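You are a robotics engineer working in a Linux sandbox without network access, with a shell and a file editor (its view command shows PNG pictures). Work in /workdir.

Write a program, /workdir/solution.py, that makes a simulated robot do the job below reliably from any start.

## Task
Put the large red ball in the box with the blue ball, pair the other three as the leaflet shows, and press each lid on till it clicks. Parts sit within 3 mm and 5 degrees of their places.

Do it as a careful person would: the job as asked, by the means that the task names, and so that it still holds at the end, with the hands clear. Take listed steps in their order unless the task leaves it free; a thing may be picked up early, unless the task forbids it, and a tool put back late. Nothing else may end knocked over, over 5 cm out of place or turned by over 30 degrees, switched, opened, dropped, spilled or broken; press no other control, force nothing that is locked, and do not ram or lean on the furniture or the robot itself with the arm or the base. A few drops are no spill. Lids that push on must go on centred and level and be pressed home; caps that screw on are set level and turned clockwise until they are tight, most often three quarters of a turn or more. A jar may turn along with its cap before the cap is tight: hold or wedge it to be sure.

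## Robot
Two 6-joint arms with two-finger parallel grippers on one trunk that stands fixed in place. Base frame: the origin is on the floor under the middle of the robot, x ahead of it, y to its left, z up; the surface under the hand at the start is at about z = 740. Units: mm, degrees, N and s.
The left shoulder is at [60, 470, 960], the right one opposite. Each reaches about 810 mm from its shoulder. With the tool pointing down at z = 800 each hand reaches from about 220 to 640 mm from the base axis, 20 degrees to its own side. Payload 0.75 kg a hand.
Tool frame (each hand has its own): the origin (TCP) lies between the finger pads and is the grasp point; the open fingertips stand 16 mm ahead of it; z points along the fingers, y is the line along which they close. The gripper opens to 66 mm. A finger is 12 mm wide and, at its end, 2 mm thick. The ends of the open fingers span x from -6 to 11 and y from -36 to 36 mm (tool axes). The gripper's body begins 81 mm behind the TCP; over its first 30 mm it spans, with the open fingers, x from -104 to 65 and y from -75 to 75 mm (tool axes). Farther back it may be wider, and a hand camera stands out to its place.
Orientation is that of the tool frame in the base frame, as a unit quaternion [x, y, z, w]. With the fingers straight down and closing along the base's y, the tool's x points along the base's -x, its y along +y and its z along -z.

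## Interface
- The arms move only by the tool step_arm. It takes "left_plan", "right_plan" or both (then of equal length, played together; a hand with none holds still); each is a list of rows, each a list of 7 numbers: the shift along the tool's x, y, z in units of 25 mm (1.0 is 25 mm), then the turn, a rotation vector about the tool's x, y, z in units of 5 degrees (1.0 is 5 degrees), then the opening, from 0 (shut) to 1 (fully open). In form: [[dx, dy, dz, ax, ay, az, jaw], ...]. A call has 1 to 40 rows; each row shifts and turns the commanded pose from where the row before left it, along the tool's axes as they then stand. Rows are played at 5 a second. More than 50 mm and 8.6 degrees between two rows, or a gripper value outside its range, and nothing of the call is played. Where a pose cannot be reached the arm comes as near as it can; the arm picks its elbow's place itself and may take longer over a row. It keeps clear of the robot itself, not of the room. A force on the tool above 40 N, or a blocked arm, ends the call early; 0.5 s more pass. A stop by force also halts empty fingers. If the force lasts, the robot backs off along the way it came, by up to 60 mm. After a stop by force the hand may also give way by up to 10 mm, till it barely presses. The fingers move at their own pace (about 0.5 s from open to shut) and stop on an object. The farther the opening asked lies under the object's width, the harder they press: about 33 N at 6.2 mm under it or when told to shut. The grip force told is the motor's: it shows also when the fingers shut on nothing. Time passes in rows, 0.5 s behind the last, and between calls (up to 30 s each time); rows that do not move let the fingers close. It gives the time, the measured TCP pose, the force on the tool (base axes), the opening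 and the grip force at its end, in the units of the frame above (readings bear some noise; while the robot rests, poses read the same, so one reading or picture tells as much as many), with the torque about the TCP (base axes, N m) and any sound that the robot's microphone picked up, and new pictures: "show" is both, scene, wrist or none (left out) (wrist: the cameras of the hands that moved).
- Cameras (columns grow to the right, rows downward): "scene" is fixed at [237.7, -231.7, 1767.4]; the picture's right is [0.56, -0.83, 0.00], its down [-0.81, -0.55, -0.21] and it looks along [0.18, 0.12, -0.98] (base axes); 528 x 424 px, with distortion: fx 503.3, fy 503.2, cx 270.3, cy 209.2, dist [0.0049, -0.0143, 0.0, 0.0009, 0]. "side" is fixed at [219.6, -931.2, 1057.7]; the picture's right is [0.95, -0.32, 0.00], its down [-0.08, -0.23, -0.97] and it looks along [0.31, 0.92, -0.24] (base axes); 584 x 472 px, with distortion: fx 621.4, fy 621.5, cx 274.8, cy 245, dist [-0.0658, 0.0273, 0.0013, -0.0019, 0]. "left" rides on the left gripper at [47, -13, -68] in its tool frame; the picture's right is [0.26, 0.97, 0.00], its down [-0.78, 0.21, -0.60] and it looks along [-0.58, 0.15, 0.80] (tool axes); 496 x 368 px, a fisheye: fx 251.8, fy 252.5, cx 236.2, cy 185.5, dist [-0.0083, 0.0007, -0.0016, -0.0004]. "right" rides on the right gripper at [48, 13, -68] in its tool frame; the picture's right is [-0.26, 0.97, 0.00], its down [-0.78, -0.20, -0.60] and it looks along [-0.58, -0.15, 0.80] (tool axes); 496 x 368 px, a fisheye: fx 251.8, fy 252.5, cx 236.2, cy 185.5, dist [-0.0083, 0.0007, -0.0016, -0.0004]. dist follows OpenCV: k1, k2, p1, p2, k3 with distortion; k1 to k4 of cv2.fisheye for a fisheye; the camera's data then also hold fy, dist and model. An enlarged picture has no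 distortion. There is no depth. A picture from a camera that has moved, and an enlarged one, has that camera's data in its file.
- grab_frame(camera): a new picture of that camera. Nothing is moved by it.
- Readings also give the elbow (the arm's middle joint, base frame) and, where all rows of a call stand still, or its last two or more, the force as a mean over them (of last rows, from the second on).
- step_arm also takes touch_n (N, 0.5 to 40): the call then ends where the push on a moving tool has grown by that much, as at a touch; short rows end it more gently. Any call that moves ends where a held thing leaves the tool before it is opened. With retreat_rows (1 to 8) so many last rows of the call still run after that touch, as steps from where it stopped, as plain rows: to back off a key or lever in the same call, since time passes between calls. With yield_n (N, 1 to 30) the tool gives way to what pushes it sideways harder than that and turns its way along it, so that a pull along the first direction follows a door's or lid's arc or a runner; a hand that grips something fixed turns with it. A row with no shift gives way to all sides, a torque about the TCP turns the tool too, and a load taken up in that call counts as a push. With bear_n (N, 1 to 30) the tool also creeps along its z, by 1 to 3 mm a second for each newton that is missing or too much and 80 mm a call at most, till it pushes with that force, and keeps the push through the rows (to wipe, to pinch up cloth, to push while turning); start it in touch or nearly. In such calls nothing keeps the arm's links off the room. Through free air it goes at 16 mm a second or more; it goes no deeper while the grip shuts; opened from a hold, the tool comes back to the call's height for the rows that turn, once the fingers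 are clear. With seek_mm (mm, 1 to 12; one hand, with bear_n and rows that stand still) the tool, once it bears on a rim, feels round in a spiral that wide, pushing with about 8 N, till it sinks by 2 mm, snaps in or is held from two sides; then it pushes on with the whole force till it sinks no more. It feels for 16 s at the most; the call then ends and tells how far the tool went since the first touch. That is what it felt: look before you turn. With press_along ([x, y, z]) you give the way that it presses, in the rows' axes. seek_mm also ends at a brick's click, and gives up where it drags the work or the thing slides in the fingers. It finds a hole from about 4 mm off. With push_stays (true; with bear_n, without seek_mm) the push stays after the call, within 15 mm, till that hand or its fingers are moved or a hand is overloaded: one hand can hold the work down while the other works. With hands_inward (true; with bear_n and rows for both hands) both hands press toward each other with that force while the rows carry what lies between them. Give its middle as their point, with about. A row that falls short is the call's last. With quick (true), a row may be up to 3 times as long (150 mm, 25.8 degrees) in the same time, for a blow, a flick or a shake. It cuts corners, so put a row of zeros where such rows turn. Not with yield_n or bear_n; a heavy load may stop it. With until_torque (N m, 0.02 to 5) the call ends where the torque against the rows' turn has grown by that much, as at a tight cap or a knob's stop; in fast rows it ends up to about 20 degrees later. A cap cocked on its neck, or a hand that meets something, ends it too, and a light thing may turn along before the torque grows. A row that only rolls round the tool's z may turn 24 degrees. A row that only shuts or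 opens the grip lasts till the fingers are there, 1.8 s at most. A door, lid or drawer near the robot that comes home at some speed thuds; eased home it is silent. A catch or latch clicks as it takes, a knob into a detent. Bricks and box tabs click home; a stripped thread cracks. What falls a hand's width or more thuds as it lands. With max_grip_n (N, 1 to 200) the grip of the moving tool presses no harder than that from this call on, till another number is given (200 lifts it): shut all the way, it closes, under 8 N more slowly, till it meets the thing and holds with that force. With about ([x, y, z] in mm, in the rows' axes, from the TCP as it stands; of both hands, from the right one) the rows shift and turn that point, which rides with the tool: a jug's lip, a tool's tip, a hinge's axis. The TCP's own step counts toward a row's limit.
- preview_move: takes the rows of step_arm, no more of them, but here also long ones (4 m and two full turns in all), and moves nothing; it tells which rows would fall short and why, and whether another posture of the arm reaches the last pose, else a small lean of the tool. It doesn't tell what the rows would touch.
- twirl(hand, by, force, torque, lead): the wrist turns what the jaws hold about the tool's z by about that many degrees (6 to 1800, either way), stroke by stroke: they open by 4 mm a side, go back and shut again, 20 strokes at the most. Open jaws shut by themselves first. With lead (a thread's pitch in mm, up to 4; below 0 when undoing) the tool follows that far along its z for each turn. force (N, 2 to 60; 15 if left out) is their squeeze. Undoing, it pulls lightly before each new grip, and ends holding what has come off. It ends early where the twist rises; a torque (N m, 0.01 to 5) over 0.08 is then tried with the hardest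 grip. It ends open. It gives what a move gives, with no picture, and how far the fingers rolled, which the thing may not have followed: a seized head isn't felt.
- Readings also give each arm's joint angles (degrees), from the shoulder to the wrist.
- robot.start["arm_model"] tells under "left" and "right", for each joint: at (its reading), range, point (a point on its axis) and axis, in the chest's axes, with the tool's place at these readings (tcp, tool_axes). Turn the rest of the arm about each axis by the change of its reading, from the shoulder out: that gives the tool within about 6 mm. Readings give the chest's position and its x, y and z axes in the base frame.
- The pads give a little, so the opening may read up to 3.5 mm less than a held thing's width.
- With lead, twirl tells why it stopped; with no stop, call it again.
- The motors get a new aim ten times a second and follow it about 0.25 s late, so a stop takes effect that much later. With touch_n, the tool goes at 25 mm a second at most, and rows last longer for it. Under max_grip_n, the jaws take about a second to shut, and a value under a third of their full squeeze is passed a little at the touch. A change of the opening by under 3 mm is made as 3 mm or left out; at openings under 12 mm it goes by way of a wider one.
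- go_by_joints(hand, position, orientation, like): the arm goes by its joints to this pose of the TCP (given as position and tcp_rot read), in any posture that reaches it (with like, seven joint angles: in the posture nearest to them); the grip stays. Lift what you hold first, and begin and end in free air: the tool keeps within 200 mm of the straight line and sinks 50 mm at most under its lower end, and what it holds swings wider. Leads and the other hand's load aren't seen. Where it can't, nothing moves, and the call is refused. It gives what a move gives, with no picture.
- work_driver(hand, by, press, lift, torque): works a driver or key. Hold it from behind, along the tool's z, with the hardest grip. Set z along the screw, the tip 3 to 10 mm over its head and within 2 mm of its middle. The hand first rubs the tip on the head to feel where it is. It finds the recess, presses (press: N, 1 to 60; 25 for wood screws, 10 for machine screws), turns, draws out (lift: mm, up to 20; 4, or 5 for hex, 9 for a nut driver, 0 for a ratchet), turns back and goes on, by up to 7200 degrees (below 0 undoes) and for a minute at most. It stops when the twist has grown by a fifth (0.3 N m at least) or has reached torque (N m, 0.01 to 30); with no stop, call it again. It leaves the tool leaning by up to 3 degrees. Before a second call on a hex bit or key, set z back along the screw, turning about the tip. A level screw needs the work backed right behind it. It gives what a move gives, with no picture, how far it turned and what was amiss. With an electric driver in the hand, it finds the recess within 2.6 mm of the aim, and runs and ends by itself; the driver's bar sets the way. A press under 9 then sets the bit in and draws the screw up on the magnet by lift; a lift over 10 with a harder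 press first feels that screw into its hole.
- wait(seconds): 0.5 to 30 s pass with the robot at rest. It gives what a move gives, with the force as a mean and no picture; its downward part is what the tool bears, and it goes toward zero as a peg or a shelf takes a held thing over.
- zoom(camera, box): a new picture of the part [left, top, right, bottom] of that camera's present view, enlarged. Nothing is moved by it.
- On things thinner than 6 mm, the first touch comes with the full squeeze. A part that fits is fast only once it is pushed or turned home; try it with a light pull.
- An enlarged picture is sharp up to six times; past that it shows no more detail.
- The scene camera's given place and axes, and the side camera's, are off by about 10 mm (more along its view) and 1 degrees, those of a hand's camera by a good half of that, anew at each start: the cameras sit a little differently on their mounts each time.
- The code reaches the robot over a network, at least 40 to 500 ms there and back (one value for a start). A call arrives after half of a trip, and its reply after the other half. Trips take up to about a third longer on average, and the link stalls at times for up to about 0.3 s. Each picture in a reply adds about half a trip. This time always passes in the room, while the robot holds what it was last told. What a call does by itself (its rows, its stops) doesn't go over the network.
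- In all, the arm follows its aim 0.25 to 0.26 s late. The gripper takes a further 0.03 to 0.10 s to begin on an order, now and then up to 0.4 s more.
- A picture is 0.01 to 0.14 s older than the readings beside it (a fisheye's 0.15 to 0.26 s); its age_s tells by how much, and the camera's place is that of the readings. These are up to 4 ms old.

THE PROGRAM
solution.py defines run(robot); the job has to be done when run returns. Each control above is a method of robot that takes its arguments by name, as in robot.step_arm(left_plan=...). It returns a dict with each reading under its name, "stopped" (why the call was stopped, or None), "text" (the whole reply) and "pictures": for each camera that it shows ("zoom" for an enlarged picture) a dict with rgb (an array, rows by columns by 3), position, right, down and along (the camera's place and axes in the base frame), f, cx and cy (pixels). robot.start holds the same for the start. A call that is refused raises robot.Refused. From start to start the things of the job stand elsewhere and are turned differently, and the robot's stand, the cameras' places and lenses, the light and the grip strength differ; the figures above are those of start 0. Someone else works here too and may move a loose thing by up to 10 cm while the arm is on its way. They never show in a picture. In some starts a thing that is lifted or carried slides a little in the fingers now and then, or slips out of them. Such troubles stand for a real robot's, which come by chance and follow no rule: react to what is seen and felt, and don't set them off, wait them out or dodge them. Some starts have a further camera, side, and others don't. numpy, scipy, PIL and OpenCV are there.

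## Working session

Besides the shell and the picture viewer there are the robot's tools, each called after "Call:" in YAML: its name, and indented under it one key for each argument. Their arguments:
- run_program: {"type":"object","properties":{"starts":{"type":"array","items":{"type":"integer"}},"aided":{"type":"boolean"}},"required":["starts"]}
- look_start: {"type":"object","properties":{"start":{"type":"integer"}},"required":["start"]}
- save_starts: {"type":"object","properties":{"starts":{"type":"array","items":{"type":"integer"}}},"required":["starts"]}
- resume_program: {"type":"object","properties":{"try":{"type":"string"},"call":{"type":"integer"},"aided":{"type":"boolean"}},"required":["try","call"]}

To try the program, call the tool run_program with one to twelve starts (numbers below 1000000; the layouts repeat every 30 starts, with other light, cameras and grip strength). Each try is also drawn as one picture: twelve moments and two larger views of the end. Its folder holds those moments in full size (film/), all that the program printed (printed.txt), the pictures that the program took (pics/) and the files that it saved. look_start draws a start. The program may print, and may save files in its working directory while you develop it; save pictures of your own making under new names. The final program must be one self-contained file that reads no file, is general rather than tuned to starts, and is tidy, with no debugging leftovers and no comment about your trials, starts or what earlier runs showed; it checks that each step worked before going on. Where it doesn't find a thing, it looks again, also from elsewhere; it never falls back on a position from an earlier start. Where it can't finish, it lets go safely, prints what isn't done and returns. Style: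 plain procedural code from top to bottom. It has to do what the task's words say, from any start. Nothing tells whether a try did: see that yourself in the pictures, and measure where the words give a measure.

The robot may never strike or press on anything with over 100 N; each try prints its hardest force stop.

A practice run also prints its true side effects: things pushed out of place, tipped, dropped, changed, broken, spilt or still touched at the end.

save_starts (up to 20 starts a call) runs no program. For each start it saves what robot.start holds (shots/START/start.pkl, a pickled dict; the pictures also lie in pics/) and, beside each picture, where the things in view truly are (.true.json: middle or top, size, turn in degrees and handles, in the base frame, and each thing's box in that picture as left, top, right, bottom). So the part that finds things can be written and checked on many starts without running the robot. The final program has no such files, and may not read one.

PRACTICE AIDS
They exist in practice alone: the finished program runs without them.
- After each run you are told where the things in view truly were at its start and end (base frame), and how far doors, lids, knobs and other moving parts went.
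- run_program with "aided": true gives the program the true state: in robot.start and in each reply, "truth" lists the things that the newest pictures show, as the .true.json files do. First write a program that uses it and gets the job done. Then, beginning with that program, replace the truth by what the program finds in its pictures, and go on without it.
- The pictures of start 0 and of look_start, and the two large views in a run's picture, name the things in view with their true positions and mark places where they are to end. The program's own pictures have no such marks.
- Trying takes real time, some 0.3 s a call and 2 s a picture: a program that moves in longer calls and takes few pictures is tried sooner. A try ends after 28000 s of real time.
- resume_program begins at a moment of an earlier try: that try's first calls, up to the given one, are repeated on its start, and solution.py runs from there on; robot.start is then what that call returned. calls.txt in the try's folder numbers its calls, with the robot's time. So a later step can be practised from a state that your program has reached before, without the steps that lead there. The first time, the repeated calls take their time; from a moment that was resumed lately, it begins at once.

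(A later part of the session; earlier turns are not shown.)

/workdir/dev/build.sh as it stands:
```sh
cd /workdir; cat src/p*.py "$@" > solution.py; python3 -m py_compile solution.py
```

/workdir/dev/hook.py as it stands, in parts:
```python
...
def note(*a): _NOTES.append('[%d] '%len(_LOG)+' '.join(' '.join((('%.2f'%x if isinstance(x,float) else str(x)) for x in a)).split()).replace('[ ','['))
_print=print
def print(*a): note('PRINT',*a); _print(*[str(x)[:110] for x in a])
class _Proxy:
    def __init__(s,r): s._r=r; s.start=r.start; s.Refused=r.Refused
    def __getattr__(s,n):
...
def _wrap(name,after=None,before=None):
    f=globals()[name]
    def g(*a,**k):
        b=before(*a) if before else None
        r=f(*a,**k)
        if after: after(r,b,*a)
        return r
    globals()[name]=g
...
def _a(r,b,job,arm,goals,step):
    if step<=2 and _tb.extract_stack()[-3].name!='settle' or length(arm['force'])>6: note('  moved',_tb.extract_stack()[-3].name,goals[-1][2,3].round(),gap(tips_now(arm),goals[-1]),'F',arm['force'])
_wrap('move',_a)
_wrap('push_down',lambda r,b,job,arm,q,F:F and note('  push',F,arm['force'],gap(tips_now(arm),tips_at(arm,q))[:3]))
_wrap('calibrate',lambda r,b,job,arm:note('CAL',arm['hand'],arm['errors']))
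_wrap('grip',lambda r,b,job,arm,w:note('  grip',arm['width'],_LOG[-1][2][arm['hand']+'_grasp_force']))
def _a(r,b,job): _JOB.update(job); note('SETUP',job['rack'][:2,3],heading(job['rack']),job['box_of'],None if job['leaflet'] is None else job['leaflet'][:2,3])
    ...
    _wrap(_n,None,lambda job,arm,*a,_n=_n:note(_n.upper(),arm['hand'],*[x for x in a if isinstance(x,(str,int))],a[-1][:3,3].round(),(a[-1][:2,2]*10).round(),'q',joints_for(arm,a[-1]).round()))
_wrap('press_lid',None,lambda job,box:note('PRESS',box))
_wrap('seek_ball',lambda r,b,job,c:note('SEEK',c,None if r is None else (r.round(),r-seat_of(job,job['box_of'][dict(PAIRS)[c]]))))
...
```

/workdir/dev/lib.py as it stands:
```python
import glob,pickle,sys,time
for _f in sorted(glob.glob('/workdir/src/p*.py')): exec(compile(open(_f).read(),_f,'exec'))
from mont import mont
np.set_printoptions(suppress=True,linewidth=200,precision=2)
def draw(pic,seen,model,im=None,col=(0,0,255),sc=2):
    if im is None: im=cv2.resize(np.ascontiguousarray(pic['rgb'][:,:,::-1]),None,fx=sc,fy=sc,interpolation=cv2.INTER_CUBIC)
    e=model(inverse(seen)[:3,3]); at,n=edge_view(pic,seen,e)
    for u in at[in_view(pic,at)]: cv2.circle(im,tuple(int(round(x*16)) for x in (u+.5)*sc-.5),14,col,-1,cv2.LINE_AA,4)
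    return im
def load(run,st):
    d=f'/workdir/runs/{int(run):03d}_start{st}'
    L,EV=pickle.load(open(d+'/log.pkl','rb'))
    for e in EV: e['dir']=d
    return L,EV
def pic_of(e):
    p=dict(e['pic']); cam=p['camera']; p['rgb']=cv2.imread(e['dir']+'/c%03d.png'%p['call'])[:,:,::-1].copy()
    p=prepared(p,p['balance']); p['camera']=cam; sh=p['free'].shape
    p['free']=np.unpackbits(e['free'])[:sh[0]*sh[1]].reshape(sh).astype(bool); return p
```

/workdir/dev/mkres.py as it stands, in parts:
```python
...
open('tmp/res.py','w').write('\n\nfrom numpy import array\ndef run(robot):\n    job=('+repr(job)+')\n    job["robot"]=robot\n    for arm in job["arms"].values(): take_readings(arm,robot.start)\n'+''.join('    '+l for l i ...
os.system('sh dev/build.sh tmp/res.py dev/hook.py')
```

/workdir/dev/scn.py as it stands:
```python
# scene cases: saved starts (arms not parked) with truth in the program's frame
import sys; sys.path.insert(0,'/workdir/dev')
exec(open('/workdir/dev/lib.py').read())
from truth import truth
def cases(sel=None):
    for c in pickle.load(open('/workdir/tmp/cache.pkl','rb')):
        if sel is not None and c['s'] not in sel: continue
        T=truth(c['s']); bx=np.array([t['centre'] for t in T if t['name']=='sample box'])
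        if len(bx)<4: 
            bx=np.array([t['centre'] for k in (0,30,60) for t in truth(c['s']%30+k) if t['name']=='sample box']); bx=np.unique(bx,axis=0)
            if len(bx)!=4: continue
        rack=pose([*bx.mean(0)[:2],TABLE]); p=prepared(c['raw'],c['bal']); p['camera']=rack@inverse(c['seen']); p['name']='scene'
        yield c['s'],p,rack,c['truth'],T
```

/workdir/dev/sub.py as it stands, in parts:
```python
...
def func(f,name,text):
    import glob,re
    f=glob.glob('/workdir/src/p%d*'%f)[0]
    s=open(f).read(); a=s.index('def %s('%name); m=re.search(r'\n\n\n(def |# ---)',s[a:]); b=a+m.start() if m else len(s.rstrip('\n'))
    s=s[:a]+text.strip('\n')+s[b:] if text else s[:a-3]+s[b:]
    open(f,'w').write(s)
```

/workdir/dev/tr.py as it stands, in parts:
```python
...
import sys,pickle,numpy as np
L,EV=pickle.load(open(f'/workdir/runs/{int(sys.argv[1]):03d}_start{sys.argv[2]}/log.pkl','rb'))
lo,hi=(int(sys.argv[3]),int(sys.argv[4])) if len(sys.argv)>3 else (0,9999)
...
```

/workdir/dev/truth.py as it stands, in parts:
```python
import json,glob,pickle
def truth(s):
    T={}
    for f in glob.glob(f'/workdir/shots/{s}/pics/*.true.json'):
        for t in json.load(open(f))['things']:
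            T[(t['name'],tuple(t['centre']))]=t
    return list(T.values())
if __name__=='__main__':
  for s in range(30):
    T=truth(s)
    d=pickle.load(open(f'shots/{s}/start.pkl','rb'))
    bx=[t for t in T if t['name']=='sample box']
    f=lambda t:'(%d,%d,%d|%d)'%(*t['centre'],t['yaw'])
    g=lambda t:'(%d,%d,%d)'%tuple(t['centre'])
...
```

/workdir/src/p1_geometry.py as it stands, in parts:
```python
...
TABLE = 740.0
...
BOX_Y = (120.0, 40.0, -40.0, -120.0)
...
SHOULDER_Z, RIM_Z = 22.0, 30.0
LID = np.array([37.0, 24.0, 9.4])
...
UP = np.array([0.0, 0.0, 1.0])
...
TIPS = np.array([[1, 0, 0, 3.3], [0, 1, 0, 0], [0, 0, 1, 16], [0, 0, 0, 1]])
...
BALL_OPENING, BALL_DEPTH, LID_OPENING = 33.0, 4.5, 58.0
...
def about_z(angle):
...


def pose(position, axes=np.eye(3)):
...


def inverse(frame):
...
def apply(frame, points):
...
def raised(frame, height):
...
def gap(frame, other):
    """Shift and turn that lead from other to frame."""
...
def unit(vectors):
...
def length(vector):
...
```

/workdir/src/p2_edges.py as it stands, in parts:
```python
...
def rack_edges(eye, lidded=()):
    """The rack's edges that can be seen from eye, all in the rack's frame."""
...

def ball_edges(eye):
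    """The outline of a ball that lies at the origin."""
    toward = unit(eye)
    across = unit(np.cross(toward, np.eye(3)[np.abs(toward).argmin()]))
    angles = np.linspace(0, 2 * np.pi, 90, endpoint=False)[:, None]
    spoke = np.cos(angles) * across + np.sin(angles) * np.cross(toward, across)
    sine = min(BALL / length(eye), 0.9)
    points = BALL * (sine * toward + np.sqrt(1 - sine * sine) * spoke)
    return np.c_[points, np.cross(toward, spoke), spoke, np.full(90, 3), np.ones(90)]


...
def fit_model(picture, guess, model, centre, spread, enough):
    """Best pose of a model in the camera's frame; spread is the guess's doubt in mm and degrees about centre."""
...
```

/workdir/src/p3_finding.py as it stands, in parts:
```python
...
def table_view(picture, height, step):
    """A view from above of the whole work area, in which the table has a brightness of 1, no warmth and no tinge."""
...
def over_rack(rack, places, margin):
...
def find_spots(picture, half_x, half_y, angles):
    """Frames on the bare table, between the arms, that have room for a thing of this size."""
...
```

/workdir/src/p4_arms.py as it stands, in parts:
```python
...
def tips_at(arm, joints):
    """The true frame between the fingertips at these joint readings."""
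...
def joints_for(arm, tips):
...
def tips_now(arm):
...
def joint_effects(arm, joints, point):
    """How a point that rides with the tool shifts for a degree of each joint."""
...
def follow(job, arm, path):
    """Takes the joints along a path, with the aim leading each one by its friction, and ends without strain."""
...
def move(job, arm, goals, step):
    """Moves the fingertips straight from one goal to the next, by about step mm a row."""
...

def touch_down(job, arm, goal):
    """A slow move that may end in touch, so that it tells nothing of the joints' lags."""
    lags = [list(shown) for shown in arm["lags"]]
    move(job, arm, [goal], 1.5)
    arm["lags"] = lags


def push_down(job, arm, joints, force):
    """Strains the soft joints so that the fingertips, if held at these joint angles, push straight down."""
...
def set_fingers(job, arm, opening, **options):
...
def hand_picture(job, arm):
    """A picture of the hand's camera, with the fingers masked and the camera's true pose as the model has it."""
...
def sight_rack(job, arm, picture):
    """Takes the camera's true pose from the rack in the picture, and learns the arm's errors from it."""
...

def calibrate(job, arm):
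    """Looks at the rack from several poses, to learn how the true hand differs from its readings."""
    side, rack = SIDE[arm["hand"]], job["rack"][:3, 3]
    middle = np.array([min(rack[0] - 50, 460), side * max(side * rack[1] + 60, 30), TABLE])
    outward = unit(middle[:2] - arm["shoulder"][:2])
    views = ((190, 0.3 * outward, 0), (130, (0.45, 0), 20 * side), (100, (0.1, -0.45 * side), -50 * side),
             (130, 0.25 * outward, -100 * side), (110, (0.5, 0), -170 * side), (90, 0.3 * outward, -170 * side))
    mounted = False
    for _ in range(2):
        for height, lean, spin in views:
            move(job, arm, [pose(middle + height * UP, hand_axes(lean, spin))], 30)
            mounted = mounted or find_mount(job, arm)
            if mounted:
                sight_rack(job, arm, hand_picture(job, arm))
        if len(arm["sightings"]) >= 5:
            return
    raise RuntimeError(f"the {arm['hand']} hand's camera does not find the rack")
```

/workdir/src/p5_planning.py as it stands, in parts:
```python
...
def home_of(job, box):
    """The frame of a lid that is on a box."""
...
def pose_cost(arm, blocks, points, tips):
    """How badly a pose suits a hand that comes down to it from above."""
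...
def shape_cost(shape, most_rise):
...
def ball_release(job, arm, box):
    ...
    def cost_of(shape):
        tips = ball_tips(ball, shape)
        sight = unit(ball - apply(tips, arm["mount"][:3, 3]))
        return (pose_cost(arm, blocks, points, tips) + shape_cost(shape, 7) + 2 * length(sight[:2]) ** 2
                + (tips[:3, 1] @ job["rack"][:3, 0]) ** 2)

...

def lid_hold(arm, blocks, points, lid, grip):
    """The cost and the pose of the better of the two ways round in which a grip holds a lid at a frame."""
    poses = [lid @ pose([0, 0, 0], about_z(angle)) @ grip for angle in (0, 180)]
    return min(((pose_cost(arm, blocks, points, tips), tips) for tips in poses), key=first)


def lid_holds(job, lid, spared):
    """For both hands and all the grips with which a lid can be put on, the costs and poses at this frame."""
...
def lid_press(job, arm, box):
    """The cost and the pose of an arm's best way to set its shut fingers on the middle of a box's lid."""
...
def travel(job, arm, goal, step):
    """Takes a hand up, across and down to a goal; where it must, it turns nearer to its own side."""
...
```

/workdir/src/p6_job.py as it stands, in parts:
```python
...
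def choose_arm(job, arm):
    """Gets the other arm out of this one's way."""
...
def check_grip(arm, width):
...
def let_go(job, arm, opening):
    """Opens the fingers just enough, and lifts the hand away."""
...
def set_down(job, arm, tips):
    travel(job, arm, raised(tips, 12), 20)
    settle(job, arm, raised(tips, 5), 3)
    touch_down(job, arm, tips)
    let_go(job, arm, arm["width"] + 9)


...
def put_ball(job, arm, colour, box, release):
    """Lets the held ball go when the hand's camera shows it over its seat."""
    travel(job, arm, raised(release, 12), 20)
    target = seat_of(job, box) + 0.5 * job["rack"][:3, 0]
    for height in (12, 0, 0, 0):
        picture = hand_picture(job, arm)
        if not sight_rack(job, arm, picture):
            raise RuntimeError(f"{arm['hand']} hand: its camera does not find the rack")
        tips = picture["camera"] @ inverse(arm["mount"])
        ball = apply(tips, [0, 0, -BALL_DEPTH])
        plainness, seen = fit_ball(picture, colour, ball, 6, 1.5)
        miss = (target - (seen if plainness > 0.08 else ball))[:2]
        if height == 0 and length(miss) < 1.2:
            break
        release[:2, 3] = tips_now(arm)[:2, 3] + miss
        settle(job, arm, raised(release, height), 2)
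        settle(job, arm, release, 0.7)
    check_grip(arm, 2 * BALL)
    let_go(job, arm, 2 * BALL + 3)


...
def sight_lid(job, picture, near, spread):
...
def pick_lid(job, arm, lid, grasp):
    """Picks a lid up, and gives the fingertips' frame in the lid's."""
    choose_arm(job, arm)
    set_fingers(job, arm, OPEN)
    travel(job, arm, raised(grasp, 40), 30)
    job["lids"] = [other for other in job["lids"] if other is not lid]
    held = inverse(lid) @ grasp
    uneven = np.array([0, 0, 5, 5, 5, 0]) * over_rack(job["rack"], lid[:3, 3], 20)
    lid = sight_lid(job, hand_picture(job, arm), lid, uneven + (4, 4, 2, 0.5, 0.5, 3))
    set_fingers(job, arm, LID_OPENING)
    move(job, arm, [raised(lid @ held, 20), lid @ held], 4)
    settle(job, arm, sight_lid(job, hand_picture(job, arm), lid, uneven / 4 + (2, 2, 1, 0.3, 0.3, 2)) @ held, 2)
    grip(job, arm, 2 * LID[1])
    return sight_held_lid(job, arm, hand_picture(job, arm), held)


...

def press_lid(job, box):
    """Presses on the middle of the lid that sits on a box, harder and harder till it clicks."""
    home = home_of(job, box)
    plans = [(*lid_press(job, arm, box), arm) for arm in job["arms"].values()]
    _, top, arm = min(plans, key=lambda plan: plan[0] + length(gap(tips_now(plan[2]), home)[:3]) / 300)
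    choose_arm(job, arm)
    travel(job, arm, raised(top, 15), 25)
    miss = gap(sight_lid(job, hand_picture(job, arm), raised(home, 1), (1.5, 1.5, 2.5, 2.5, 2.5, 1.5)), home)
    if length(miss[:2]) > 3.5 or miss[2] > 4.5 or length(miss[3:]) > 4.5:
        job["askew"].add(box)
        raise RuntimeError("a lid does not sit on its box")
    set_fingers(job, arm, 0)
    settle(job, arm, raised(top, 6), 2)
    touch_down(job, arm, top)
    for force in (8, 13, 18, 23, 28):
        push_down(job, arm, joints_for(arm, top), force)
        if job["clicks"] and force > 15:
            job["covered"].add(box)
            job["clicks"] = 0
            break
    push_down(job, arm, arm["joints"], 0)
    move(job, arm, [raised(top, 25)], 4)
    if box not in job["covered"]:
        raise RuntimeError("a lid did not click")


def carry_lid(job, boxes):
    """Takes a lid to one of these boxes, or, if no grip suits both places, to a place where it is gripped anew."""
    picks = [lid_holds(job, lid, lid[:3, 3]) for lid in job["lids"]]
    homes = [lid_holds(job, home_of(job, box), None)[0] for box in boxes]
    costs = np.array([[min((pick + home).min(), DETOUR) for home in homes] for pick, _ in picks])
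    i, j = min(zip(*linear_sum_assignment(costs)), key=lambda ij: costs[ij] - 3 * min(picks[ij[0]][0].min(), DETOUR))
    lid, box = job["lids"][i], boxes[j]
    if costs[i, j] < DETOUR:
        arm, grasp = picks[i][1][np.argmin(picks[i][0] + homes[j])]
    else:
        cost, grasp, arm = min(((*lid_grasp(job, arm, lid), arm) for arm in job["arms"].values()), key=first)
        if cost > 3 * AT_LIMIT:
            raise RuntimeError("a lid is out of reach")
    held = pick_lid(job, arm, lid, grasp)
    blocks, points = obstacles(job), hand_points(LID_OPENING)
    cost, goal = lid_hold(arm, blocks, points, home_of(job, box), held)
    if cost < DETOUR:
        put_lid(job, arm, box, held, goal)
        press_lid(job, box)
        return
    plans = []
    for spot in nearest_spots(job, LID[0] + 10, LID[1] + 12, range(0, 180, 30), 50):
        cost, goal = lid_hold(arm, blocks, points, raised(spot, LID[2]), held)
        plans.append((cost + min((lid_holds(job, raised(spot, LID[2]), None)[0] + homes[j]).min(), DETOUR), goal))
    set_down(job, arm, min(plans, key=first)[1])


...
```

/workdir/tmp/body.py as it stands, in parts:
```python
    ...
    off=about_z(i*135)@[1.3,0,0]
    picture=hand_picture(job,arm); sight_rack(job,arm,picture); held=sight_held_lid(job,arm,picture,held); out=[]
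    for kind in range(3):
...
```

View /workdir/tmp/m.png

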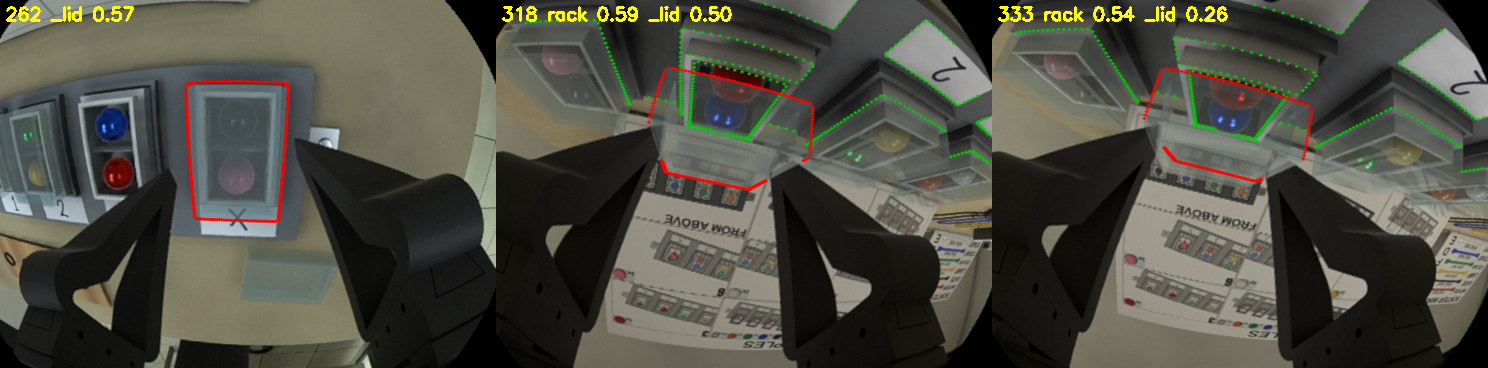

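```bash
cd /workdir && python3 - <<'E'
import sys; sys.path.insert(0,'dev'); from sub import *
func(4,'settle','''
def settle(job, arm, goal, tolerance, slant=UP):
    """Moves to a goal nearby, and corrects till the readings are within the tolerance of a line through it."""
    for tries in range(20):
        miss = gap(goal, tips_now(arm)) / (1 + max(tries - 8, 0) / 12)
        if length(miss[:3] - miss[2] * slant) < tolerance and abs(miss[2]) < 1.6 and length(miss[3:]) < 0.5 + tolerance:
            return
        if tries > 1 and length(miss[:3]) > 6:
            raise RuntimeError(f"{arm['hand']} hand: it does not get to its place")
        move(job, arm, [goal], 2)
''')
func(4,'touch_down','''
def touch_down(job, arm, joints):
    """A short, slow move to joint angles; it may end in touch, so that it tells nothing of the joints' lags."""
    lags = [list(shown) for shown in arm["lags"]]
    follow(job, arm, np.linspace(arm["joints"], joints, 8)[1:])
    arm["lags"] = lags


def shoulder_arc(arm):
    """The fingertips' shift for a degree of the shoulder. Moved by one joint alone, they stray least."""
    return joint_effects(arm, arm["joints"] + arm["errors"][3:9], TIPS[:3, 3])[:, 1]
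''')
sub(6,"touch_down(job, arm, tips)","touch_down(job, arm, joints_for(arm, tips))")
sub(2,'''def ball_edges(''','''def box_edges(eye, box):
    edges = rack_edges(eye)
    return edges[(np.abs(edges[:, 1] - BOX_Y[box]) < 30) & (edges[:, 2] > 20)]


def ball_edges(''')
func(6,'sight_held_lid','''
def sight_held_lid(job, arm, picture, held, spread):
    """The fingertips' frame in the frame of the lid that they hold."""
    tips = picture["camera"] @ inverse(arm["mount"])
    return inverse(sight_lid(job, picture, tips @ inverse(held), spread)) @ tips


def sight_box(job, picture, box):
    """The motion by which a box has left the middle of its pocket."""
    fit = fit_model(picture, inverse(picture["camera"]) @ job["rack"], lambda eye: box_edges(eye, box),
                    (0, BOX_Y[box], RIM_Z), (0.3, 0.3, 0.02, 0.01, 0.01, 0.3), 0)
    return picture["camera"] @ fit["seen"] @ inverse(job["rack"])
''')
sub(6,"hand_picture(job, arm), held)","hand_picture(job, arm), held, (2, 1, 2, 2.5, 3, 2))")
func(6,'put_lid','''
def lower_lid(job, arm, goal):
    """Lowers the held lid over the neck of a box, and tells whether it went on."""
    arc = shoulder_arc(arm)
    settle(job, arm, pose(5 * arc / arc[2]) @ raised(goal, 6.5), 0.5, arc / arc[2])
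    for swings in range(4):
        height = gap(tips_now(arm), goal)[2]
        if height < 3 or job["clicks"] or (height > 5.5 and swings > 1):
            break
        if height > 5.5:
            touch_down(job, arm, arm["joints"] + np.eye(6)[1] * (3.5 - height) / arc[2])
        else:
            touch_down(job, arm, joints_for(arm, raised(goal, 1)))
    return job["clicks"] or gap(tips_now(arm), goal)[2] < 3.5


def put_lid(job, arm, box, held, goal):
    """Sets the held lid on a box; if it meets the rim, it is lifted and aimed anew."""
    home = goal @ inverse(held)
    travel(job, arm, raised(goal, 18), 20)
    job["clicks"] = 0
    job["askew"].discard(box)
    for aside in (None, (0, 0), (0, 0), (1, 0), (-1, 0), (0, 1), (0, -1)):
        check_grip(arm, 2 * LID[1])
        picture = rack_picture(job, arm)
        held = sight_held_lid(job, arm, picture, held, (2, 0.3, 2, 0.5, 3, 0.5))
        goal = sight_box(job, picture, box) @ home @ held
        goal = tips_now(arm) @ arm["mount"] @ inverse(picture["camera"]) @ goal
        if aside and lower_lid(job, arm, pose([*aside, 0]) @ goal):
            let_go(job, arm, LID_OPENING - 2)
            return
        move(job, arm, [raised(goal, 12.5)], 2)
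    raise RuntimeError("a lid does not go on its box")
''')
sub(6,'''        picture = hand_picture(job, arm)
        if not sight_rack(job, arm, picture):
            raise RuntimeError(f"{arm['hand']} hand: its camera does not find the rack")
''','''        picture = rack_picture(job, arm)
''')
sub(4,'''def calibrate(''','''def rack_picture(job, arm):
    """A picture of the hand's camera whose pose is taken from the rack in it."""
    picture = hand_picture(job, arm)
    if not sight_rack(job, arm, picture):
        raise RuntimeError(f"{arm['hand']} hand: its camera does not find the rack")
    return picture


def calibrate(''')
func(6,'press_lid','''
def press_lid(job, box):
    """Feels whether a lid sits on its box, and presses on its middle, harder and harder till it has clicked."""
    home = home_of(job, box)
    plans = [(*lid_press(job, arm, box), arm) for arm in job["arms"].values()]
    _, top, arm = min(plans, key=lambda plan: plan[0] + length(gap(tips_now(plan[2]), home)[:3]) / 300)
    choose_arm(job, arm)
    travel(job, arm, raised(top, 20), 25)
    picture = hand_picture(job, arm)
    sight_rack(job, arm, picture)
    set_fingers(job, arm, 0)
    settle(job, arm, raised(top, 12), 2)
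    touch_down(job, arm, joints_for(arm, raised(top, 1)))
    touching = arm["joints"]
    for force in (4, 9, 14, 19, 23, 27):
        push_down(job, arm, touching, force)
        if force == 4:
            touching = arm["joints"]
        if abs(gap(tips_now(arm), top)[2] - 0.5) > 3.5:
            job["askew"].add(box)
            break
        if job["clicks"] and force > 15:
            job["covered"].add(box)
            job["clicks"] = 0
            break
    push_down(job, arm, arm["joints"], 0)
    move(job, arm, [raised(top, 30)], 4)
    if box not in job["covered"]:
        raise RuntimeError("a lid did not click")
''')
func(5,'lid_hold','''
def sight_slant(arm, tips, place):
    """How obliquely the hand's camera sees a place: 0 from straight above, 1 from the side."""
    return length(unit(place - apply(tips, arm["mount"][:3, 3]))[:2])


def lid_hold(arm, blocks, points, lid, grip):
    """The cost and the pose of the better way round in which a grip holds a lid; on a box it has to be seen well."""
    poses = [lid @ pose([0, 0, 0], about_z(angle)) @ grip for angle in (0, 180)]
    care = 7 * (lid[2, 3] > TABLE + SHOULDER_Z)
    return min(((pose_cost(arm, blocks, points, tips) + care * sight_slant(arm, tips, lid[:3, 3]) ** 6, tips)
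                for tips in poses), key=first)
''')
sub(5,'''        sight = unit(ball - apply(tips, arm["mount"][:3, 3]))
        return (pose_cost(arm, blocks, points, tips) + shape_cost(shape, 7) + 2 * length(sight[:2]) ** 2
''','''        return (pose_cost(arm, blocks, points, tips) + shape_cost(shape, 7) + 2 * sight_slant(arm, tips, ball) ** 2
''')
sub(6,'''    picks = [lid_holds(job, lid, lid[:3, 3]) for lid in job["lids"]]
''','''    lids = [lid for lid in job["lids"] if over_rack(job["rack"], lid[:3, 3], 0)] or job["lids"]
    picks = [lid_holds(job, lid, lid[:3, 3]) for lid in lids]
''')
sub(6,'''lid_holds(job, home_of(job, box), None)[0] for box''','''lid_holds(job, home_of(job, box), lids[0][:3, 3])[0] for box''')
sub(6,'''lid, box = job["lids"][i], boxes[j]''','''lid, box = lids[i], boxes[j]''')
s=open('dev/hook.py').read()
s=s.replace("_wrap('move',_a)","_wrap('move',_a)\n_wrap('touch_down',lambda r,b,job,arm,q:note('  touch',_tb.extract_stack()[-3].name,'went',gap(tips_now(arm),b)[:3],'miss',gap(tips_now(arm),tips_at(arm,q))[:3]),lambda job,arm,q:tips_now(arm))\n_wrap('lower_lid',lambda r,b,job,arm,g:note('LOWER',bool(r),gap(tips_now(arm),g)[:3]))\n_wrap('sight_box',lambda r,b,job,p,box:note('  box',gap(r@home_of(job,box),home_of(job,box))[[0,1,5]],float(_EV[-1]['fit']['share'])))")
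s=s.replace("if step<=2 and _tb.extract_stack()[-3].name!='settle' or length(arm['force'])>6:","if length(arm['force'])>7:")
open('dev/hook.py','w').write(s)
E
cat > dev/res.py <<'E'
# res.py run : short results from notes
import sys,glob,re
for d in sorted(glob.glob('/workdir/runs/%03d_start*'%int(sys.argv[1]))):
    N=open(d+'/notes.txt').read().split('\n')
    print(d.split('_')[-1],'lower',''.join('+' if 'True' in l else '-' for l in N if 'LOWER' in l),'setdown',sum('SET_DOWN' in l for l in N),'snaps',sum('snap' in l for l in N),N[-2])
    for l in N:
        if 'PRINT' in l or 'TEXT' in l and l[-15:]!="['heard: snap']": print('    ',l[:170])
E
sh dev/build.sh dev/hook.py
```

```text
(no output)
```

Call:
run_program:
  starts: [17,15,16,20,26,5]
  aided: true

```text
start 17: the program ran to its end; ended at 959 s after 350 calls; force stops 0; side effects: none; picture: runs/027_start17/film.png
truly, at the start (base frame, mm): sample box middle [485.0, 80.0, 759.0], turned -90.0 degrees; large ball middle [502.0, 80.0, 763.0], turned -90.0 degrees; sample box middle [485.0, 0.0, 759.0], turned -90.0 degrees; large ball middle [502.0, 0.0, 763.0], turned -90.0 degrees; sample box middle [485.0, -80.0, 759.0], turned -90.0 degrees; large ball middle [502.0, -80.0, 763.0], turned -90.0 degrees; sample box middle [485.0, -160.0, 759.0], turned -90.0 degrees; large ball middle [502.0, -160.0, 763.0], turned -90.0 degrees; large ball middle [591.0, -185.0, 751.0], turned -156.0 degrees; large ball middle [373.0, 221.0, 751.0], turned 133.0 degrees; large ball middle [302.0, 260.0, 751.0], turned 177.0 degrees; large ball middle [565.0, 75.0, 751.0], turned -48.0 degrees; box lid middle [578.0, -30.0, 749.0], turned -159.0 degrees; box lid middle [332.0,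 -74.0, 749.0], turned 12.0 degrees; box lid middle [379.0, -252.0, 749.0], turned 3.0 degrees; box lid middle [610.0, -321.0, 749.0], turned -110.0 degrees
truly, at the end (base frame, mm): sample box middle [485.0, 80.0, 759.0], turned -90.0 degrees; large ball middle [501.0, 80.0, 763.0], turned -90.0 degrees; sample box middle [485.0, 0.0, 759.0], turned -90.0 degrees; large ball middle [502.0, -1.0, 763.0], turned -89.0 degrees; sample box middle [485.0, -80.0, 759.0], turned -90.0 degrees; large ball middle [502.0, -80.0, 763.0], turned -90.0 degrees; sample box middle [485.0, -160.0, 759.0], turned -90.0 degrees; large ball middle [501.0, -160.0, 763.0], turned -90.0 degrees; large ball middle [468.0, 80.0, 763.0], turned 66.0 degrees; large ball middle [469.0, 0.0, 763.0], turned -81.0 degrees; large ball middle [468.0, -80.0, 763.0], turned -33.0 degrees; large ball middle [468.0, -160.0, 763.0], turned 168.0 degrees; box lid middle [485.0, 80.0, 772.0], turned -90.0 degrees; box lid middle [485.0, 1.0, 773.0], turned -90.0 degrees; box lid middle [485.0, -160.0, 772.0], turned 90.0 degrees; box lid middle [485.0, -80.0, 772.0], turned -90.0 degrees

start 15: the program ran to its end; ended at 1064 s after 399 calls; force stops 0; side effects: pair red on the floor; picture: runs/027_start15/film.png
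truly, at the start (base frame, mm): sample box middle [535.0, 30.0, 759.0], turned -90.0 degrees; large ball middle [551.0, 30.0, 763.0], turned -90.0 degrees; sample box middle [535.0, -50.0, 759.0], turned -90.0 degrees; large ball middle [552.0, -50.0, 763.0], turned -90.0 degrees; sample box middle [535.0, -130.0, 759.0], turned -90.0 degrees; large ball middle [552.0, -130.0, 763.0], turned -90.0 degrees; sample box middle [535.0, -210.0, 759.0], turned -90.0 degrees; large ball middle [552.0, -210.0, 763.0], turned -90.0 degrees; large ball middle [308.0, -59.0, 751.0], turned 26.0 degrees; large ball middle [478.0, 229.0, 751.0], turned 56.0 degrees; large ball middle [641.0, 48.0, 751.0], turned 153.0 degrees; large ball middle [652.0, -96.0, 751.0], turned -40.0 degrees; box lid middle [397.0, -118.0, 749.0], turned -76.0 degrees; box lid middle [361.0, -219.0, 749.0], turned 165.0 degrees; box lid middle [453.0, -303.0, 749.0], turned -119.0 degrees; box lid middle [573.0, -335.0, 749.0], turned -131.0 degrees
truly, at the end (base frame, mm): sample box middle [535.0, 31.0, 759.0], turned -90.0 degrees; large ball middle [551.0, 31.0, 763.0], turned -90.0 degrees; sample box middle [535.0, -50.0, 759.0], turned -90.0 degrees; large ball middle [552.0, -50.0, 763.0], turned -90.0 degrees; sample box middle [535.0, -130.0, 759.0], turned -90.0 degrees; large ball middle [552.0, -130.0, 763.0], turned -90.0 degrees; sample box middle [535.0, -210.0, 759.0], turned -90.0 degrees; large ball middle [551.0, -210.0, 763.0], turned -90.0 degrees; large ball middle [518.0, 31.0, 763.0], turned -121.0 degrees; large ball middle [518.0, -50.0, 763.0], turned -148.0 degrees; large ball middle [743.0, 461.0, 11.0], turned -37.0 degrees; large ball middle [519.0, -210.0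, 763.0], turned 63.0 degrees; box lid middle [535.0, 31.0, 772.0], turned 90.0 degrees; box lid middle [535.0, -210.0, 772.0], turned 90.0 degrees; box lid middle [535.0, -50.0, 772.0], turned 90.0 degrees; box lid middle [573.0, -335.0, 749.0], turned -131.0 degrees
Trying again: a lid is not where it was
Not done: the red ball is not in its place beside the blue one.
Not done: no lid has clicked on the box with the blue ball.

start 16: the program ran to its end; ended at 948 s after 368 calls; force stops 0; side effects: none; picture: runs/027_start16/film.png
truly, at the start (base frame, mm): sample box middle [485.0, 130.0, 759.0], turned -90.0 degrees; large ball middle [502.0, 130.0, 763.0], turned -90.0 degrees; sample box middle [485.0, 50.0, 759.0], turned -90.0 degrees; large ball middle [502.0, 50.0, 763.0], turned -90.0 degrees; sample box middle [485.0, -30.0, 759.0], turned -90.0 degrees; large ball middle [502.0, -30.0, 763.0], turned -90.0 degrees; sample box middle [485.0, -110.0, 759.0], turned -90.0 degrees; large ball middle [502.0, -110.0, 763.0], turned -90.0 degrees; large ball middle [588.0, 179.0, 751.0], turned -164.0 degrees; large ball middle [450.0, 235.0, 751.0], turned -150.0 degrees; large ball middle [331.0, 316.0, 751.0], turned -43.0 degrees; large ball middle [560.0, 62.0, 751.0], turned -91.0 degrees; box lid middle [367.0, -80.0, 749.0], turned -83.0 degrees; box lid middle [570.0, -37.0, 749.0], turned 178.0 degrees; box lid middle [316.0, -250.0, 749.0], turned -54.0 degrees; box lid middle [464.0, -242.0, 749.0], turned 102.0 degrees
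truly, at the end (base frame, mm): sample box middle [485.0, 130.0, 759.0], turned -90.0 degrees; large ball middle [501.0, 130.0, 763.0], turned -90.0 degrees; sample box middle [485.0, 50.0, 759.0], turned -90.0 degrees; large ball middle [501.0, 51.0, 763.0], turned -90.0 degrees; sample box middle [485.0, -30.0, 759.0], turned -90.0 degrees; large ball middle [502.0, -30.0, 763.0], turned -90.0 degrees; sample box middle [485.0, -110.0, 759.0], turned -90.0 degrees; large ball middle [502.0, -110.0, 763.0], turned -90.0 degrees; large ball middle [468.0, 130.0, 763.0], turned -74.0 degrees; large ball middle [468.0, 51.0, 763.0], turned 64.0 degrees; large ball middle [469.0, -30.0, 763.0], turned 103.0 degrees; large ball middle [468.0, -110.0, 763.0], turned 68.0 degrees; box lid middle [485.0, 130.0, 772.0], turned 90.0 degrees; box lid middle [485.0, 50.0, 773.0], turned 90.0 degrees; box lid middle [485.0, -110.0, 772.0], turned 90.0 degrees; box lid middle [485.0, -30.0, 772.0], turned -90.0 degrees

start 20: the program ran to its end; ended at 887 s after 333 calls; force stops 0; side effects: none; picture: runs/027_start20/film.png
truly, at the start (base frame, mm): sample box middle [485.0, 230.0, 759.0], turned -90.0 degrees; large ball middle [502.0, 230.0, 763.0], turned -90.0 degrees; sample box middle [485.0, 150.0, 759.0], turned -90.0 degrees; large ball middle [502.0, 150.0, 763.0], turned -90.0 degrees; sample box middle [485.0, 70.0, 759.0], turned -90.0 degrees; large ball middle [502.0, 70.0, 763.0], turned -90.0 degrees; sample box middle [485.0, -10.0, 759.0], turned -90.0 degrees; large ball middle [502.0, -10.0, 763.0], turned -90.0 degrees; large ball middle [578.0, 144.0, 751.0], turned -131.0 degrees; large ball middle [571.0, 299.0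, 751.0], turned -43.0 degrees; large ball middle [535.0, 363.0, 751.0], turned -49.0 degrees; large ball middle [410.0, 399.0, 751.0], turned 23.0 degrees; box lid middle [337.0, 80.0, 749.0], turned -173.0 degrees; box lid middle [306.0, -127.0, 749.0], turned 46.0 degrees; box lid middle [350.0, -28.0, 749.0], turned 88.0 degrees; box lid middle [624.0, -119.0, 749.0], turned -4.0 degrees
truly, at the end (base frame, mm): sample box middle [485.0, 231.0, 759.0], turned -90.0 degrees; large ball middle [501.0, 230.0, 763.0], turned -90.0 degrees; sample box middle [485.0, 150.0, 759.0], turned -90.0 degrees; large ball middle [501.0, 150.0, 763.0], turned -90.0 degrees; sample box middle [485.0, 70.0, 759.0], turned -90.0 degrees; large ball middle [501.0, 70.0, 763.0], turned -90.0 degrees; sample box middle [485.0, -10.0, 759.0], turned -90.0 degrees; large ball middle [502.0, -10.0, 763.0], turned -90.0 degrees; large ball middle [469.0, 230.0, 763.0], turned 138.0 degrees; large ball middle [468.0, 151.0, 763.0], turned 162.0 degrees; large ball middle [469.0, 71.0, 763.0], turned 98.0 degrees; large ball middle [469.0, -9.0, 763.0], turned 178.0 degrees; box lid middle [485.0, 150.0, 772.0], turned 90.0 degrees; box lid middle [485.0, -10.0, 772.0], turned -90.0 degrees; box lid middle [485.0, 230.0, 772.0], turned 90.0 degrees; box lid middle [485.0, 70.0, 772.0], turned -90.0 degrees

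start 26: the program ran to its end; ended at 840 s after 318 calls; force stops 0; side effects: none; picture: runs/027_start26/film.png
truly, at the start (base frame, mm): sample box middle [535.0, 180.0, 759.0], turned -90.0 degrees; large ball middle [551.0, 180.0, 763.0], turned -90.0 degrees; sample box middle [535.0, 100.0, 759.0], turned -90.0 degrees; large ball middle [551.0, 100.0, 763.0], turned -90.0 degrees; sample box middle [535.0, 20.0, 759.0], turned -90.0 degrees; large ball middle [551.0, 20.0, 763.0], turned -90.0 degrees; sample box middle [535.0, -60.0, 759.0], turned -90.0 degrees; large ball middle [552.0, -60.0, 763.0], turned -90.0 degrees; large ball middle [498.0, 327.0, 751.0], turned -173.0 degrees; large ball middle [478.0, 275.0, 751.0], turned 164.0 degrees; large ball middle [324.0, 43.0, 751.0], turned -1.0 degrees; large ball middle [619.0, 34.0, 751.0], turned -1.0 degrees; box lid middle [394.0, 24.0, 749.0], turned -107.0 degrees; box lid middle [405.0, -108.0, 749.0], turned -76.0 degrees; box lid middle [317.0, -167.0, 749.0], turned -176.0 degrees; box lid middle [550.0, -195.0, 749.0], turned -139.0 degrees
truly, at the end (base frame, mm): sample box middle [535.0, 180.0, 759.0], turned -90.0 degrees; large ball middle [552.0, 180.0, 763.0], turned -90.0 degrees; sample box middle [535.0, 100.0, 759.0], turned -90.0 degrees; large ball middle [552.0, 100.0, 763.0], turned -90.0 degrees; sample box middle [534.0, 21.0, 759.0], turned -90.0 degrees; large ball middle [551.0, 20.0, 763.0], turned -90.0 degrees; sample box middle [535.0, -60.0, 759.0], turned -90.0 degrees; large ball middle [551.0, -60.0, 763.0], turned -90.0 degrees; large ball middle [518.0, 180.0, 763.0], turned 38.0 degrees; large ball middle [519.0, 100.0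, 763.0], turned 12.0 degrees; large ball middle [517.0, 21.0, 763.0], turned 147.0 degrees; large ball middle [518.0, -60.0, 763.0], turned -10.0 degrees; box lid middle [535.0, 180.0, 772.0], turned -90.0 degrees; box lid middle [535.0, 100.0, 772.0], turned -90.0 degrees; box lid middle [535.0, 20.0, 773.0], turned -90.0 degrees; box lid middle [535.0, -60.0, 772.0], turned -90.0 degrees

start 5: the program ran to its end; ended at 795 s after 302 calls; force stops 0; side effects: none; picture: runs/027_start5/film.png
truly, at the start (base frame, mm): sample box middle [485.0, 30.0, 759.0], turned -90.0 degrees; large ball middle [502.0, 30.0, 763.0], turned -90.0 degrees; sample box middle [485.0, -50.0, 759.0], turned -90.0 degrees; large ball middle [502.0, -50.0, 763.0], turned -90.0 degrees; sample box middle [485.0, -130.0, 759.0], turned -90.0 degrees; large ball middle [502.0, -130.0, 763.0], turned -90.0 degrees; sample box middle [485.0, -210.0, 759.0], turned -90.0 degrees; large ball middle [502.0, -210.0, 763.0], turned -90.0 degrees; large ball middle [444.0, -316.0, 751.0], turned 76.0 degrees; large ball middle [396.0, 82.0, 751.0], turned 102.0 degrees; large ball middle [586.0, -35.0, 751.0], turned -177.0 degrees; large ball middle [307.0, -125.0, 751.0], turned -99.0 degrees; box lid middle [467.0, 183.0, 749.0], turned 16.0 degrees; box lid middle [334.0, -230.0, 749.0], turned 138.0 degrees; box lid middle [569.0, -218.0, 749.0], turned 9.0 degrees; box lid middle [542.0, -322.0, 749.0], turned -22.0 degrees
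truly, at the end (base frame, mm): sample box middle [485.0, 30.0, 759.0], turned -90.0 degrees; large ball middle [501.0, 31.0, 763.0], turned -90.0 degrees; sample box middle [485.0, -50.0, 759.0], turned -90.0 degrees; large ball middle [501.0, -51.0, 763.0], turned -90.0 degrees; sample box middle [485.0, -130.0, 759.0], turned -90.0 degrees; large ball middle [501.0, -130.0, 763.0], turned -90.0 degrees; sample box middle [485.0, -210.0, 759.0], turned -90.0 degrees; large ball middle [501.0, -210.0, 763.0], turned -90.0 degrees; large ball middle [468.0, 32.0, 763.0], turned -72.0 degrees; large ball middle [468.0, -50.0, 763.0], turned -110.0 degrees; large ball middle [468.0, -131.0, 763.0], turned -90.0 degrees; large ball middle [467.0, -211.0, 763.0], turned 52.0 degrees; box lid middle [485.0, 30.0, 773.0], turned -90.0 degrees; box lid middle [485.0, -50.0, 772.0], turned -90.0 degrees; box lid middle [485.0, -210.0, 772.0], turned 90.0 degrees; box lid middle [485.0, -130.0, 772.0], turned 90.0 degrees
```

```bash
cd /workdir; python3 dev/res.py 27
```

```text
start15 lower +++ setdown 7 snaps 3 [399] cpu 54.05
     [51] TEXT ['heard: thud']
     [163] PRINT Trying again: a lid is not where it was
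     [399] PRINT Not done: the red ball is not in its place beside the blue one.
     [399] PRINT Not done: no lid has clicked on the box with the blue ball.
start16 lower ++++ setdown 2 snaps 4 [368] cpu 43.99
start17 lower ++++ setdown 1 snaps 4 [350] cpu 39.54
start20 lower ++++ setdown 1 snaps 4 [333] cpu 41.22
start26 lower ++++ setdown 1 snaps 4 [318] cpu 35.93
start5 lower ++++ setdown 0 snaps 4 [302] cpu 38.63
```

```bash
cd /workdir && grep -E "^\[(3[3-9]|4.|5[0-3])\]" runs/027_start15/notes.txt | grep -v " lid " | cut -c1-130; grep -E "PICK_LID|SET_DOWN|PUT_LID|^\[16[0-3]\]" runs/027_start15/notes.txt | cut -c1-110; cat > dev/trk.py <<'E'
# trk.py run start lo hi : things whose true place is new in a call
import sys,pickle,numpy as np
L,EV=pickle.load(open(f'/workdir/runs/{int(sys.argv[1]):03d}_start{sys.argv[2]}/log.pkl','rb')); seen=[]
for i,(n,k,r) in enumerate(L[:int(sys.argv[4])]):
    new=[t for t in r.get('truth',[]) if not any(t['name']==s['name'] and np.abs(np.subtract(t['centre'],s['centre'])).max()<1.5 for s in seen)]; seen+=new
    if new and i+1>=int(sys.argv[3]): print(i+1,r.get('time'),*[(t['name'][-4:],*map(int,t['centre']),t['tilt']) for t in new])
E
python3 dev/trk.py 27 15 5 60; ls runs/027_start15/c0[345]*
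```

```text
[33] sight True 0.77 811 [-0.1 0.2 -0.6 -0.1 -0.3 0.1]
[33] CAL right [12.7 8.6 3.2 0.7 0.5 -0. -2.5 0.6 0.5 0.1 0. -0.6 -0.4 0. ]
[34] SETUP [544.2 -83.2] 0.09 {'blue': 2, 'green': 1, 'orange': 0, 'black': 3} [709. -152.]
[36] ball red 0.85 [649. 55. 755.] [1.2 -0.6 -4.9]
[36] SEEK red (([649., 54., 752.]), ([121.6, 177.7, -10.5]))
[36] PICK_BALL left red [651. 53. 749.] [6. -4.] q [-36. 77. 38. -1. 20. -2.]
[40] ball red 0.70 [649. 54. 752.] [2.7 -2.1 -1.4]
[43] ball red 0.56 [652. 52. 751.] [-0.9 0.8 0.3]
[45] grip 20.20 26.90
[45] SET_DOWN left [288. 112. 746.] [0. 0.] q [-59. 45. 90. 0. 44. -59.]
[49] settle 1 [0.4 0.4 0.8 0.1 0.1 -0.1]
[50] touch set_down went [-0.6 -1.1 -5. ] miss [-0.2 -0.7 0.8]
[51] TEXT ['heard: thud']
[45] SET_DOWN left [288. 112. 746.] [0. 0.] q [-59. 45. 90. 0. 44. -59.]
[159] PICK_LID right [408. -113. 749.] [0. -0.] q [45. 53. 73. 2. 53. 31.]
[163] lid 0.11 [404. -114. 749.] [-4. 0.5 0. -0. -0. -3.9]
[163] PRINT Trying again: a lid is not where it was
[165] PICK_LID right [372. -214. 749.] [0. -0.] q [39. 40. 100. 2. 39. -36.]
[175] PUT_LID right 3 [546. -203. 771.] [-0. -0.] q [28. 61. 52. 2. 66. 28.]
[203] PICK_LID right [464. -299. 749.] [-3. 2.] q [14. 54. 75. 19. 66. 36.]
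[213] PUT_LID right 1 [543. -43. 771.] [4. -0.] q [46. 69. 40. -16. 56. -125.]
[249] PICK_LID right [348. -125. 749.] [0. -0.] q [50. 46. 88. 2. 46. 39.]
[260] SET_DOWN right [400. -192. 749.] [-0. -0.] q [39. 45. 89. 2. 46. 39.]
[269] PICK_LID right [401. -193. 749.] [0. -0.] q [38. 45. 90. 2. 44. 39.]
[279] SET_DOWN right [352. -96. 748.] [0. 0.] q [52. 49. 81. 2. 48. 52.]
[288] PICK_LID right [352. -96. 749.] [0. -0.] q [52. 50. 80. 2. 49. 52.]
[298] SET_DOWN right [352. -193. 749.] [-0. 0.] q [43. 40. 100. 4. 39. -79.]
[307] PICK_LID right [354. -195. 749.] [0. 0.] q [42. 40. 100. 3. 39. 102.]
[317] SET_DOWN right [350. -96. 750.] [0. 0.] q [52. 49. 82. 1. 48. 53.]
[326] PICK_LID right [352. -96. 749.] [0. -0.] q [52. 50. 80. 2. 49. 52.]
[336] SET_DOWN right [352. -192. 748.] [-0. 0.] q [43. 40. 101. 4. 38. -78.]
[345] PICK_LID right [354. -195. 749.] [0. 0.] q [42. 40. 100. 3. 39. 101.]
[356] SET_DOWN right [384. -112. 749.] [0. 0.] q [48. 50. 80. 2. 48. -101.]
[366] PICK_LID left [386. -113. 749.] [4. -3.] q [-68. 75. 35. 25. 47. 130.]
[376] PUT_LID left 0 [544. 37. 773.] [5. -0.] q [-50. 70. 41. 29. 52. 114.]
45 122.3 ('ball', 641, 46, 777, 2)
46 125.0 ('ball', 641, 46, 806, 2)
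47 131.8 ('ball', 279, 104, 807, 45)
48 134.9 ('ball', 279, 103, 764, 45)
49 137.6 ('ball', 279, 104, 758, 45)
50 140.4 ('ball', 279, 103, 754, 45)
51 142.7 ('ball', 445, 256, 11, 151)
52 146.2 ('ball', 741, 460, 11, 124)
53 151.8 ('ball', 743, 461, 11, 114)
runs/027_start15/c031.png
runs/027_start15/c033.png
runs/027_start15/c035.png
runs/027_start15/c036.png
runs/027_start15/c040.png
runs/027_start15/c043.png
runs/027_start15/c054.png
runs/027_start15/c058.png
```

```bash
cd /workdir && python3 - <<'E'
exec(open('/workdir/dev/scn.py').read())
L,EV=load(27,15); ims=[]
for e in [e for e in EV if e['kind']=='lids' and e['pic']['name']=='scene' and e['n'] in (35,159,165,269)]:
    p=pic_of(e); v=table_view(p,0,1.5); im=np.ascontiguousarray(np.clip(v['rgb']*170,0,255).astype(np.uint8)[:,:,::-1])
    for s in (find_spots(p,28,28,(0,)) if e['n']<100 else find_spots(p,47,36,range(0,180,30))): cv2.circle(im,(int((s[1,3]+560)/1.5),int((s[0,3]-160)/1.5)),2,(0,0,255),-1)
    cv2.circle(im,(int((112+560)/1.5),int((288-160)/1.5)),7,(255,0,0),1)
    ims.append(im[::-1,::-1][60:,60:-60])
cv2.imwrite('tmp/m.png',np.vstack([np.hstack(ims[:2]),np.hstack(ims[2:])]))
E
python3 dev/trk.py 27 15 158 166
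```

```text
161 430.2 (' lid', 337, -130, 749, 0)
```

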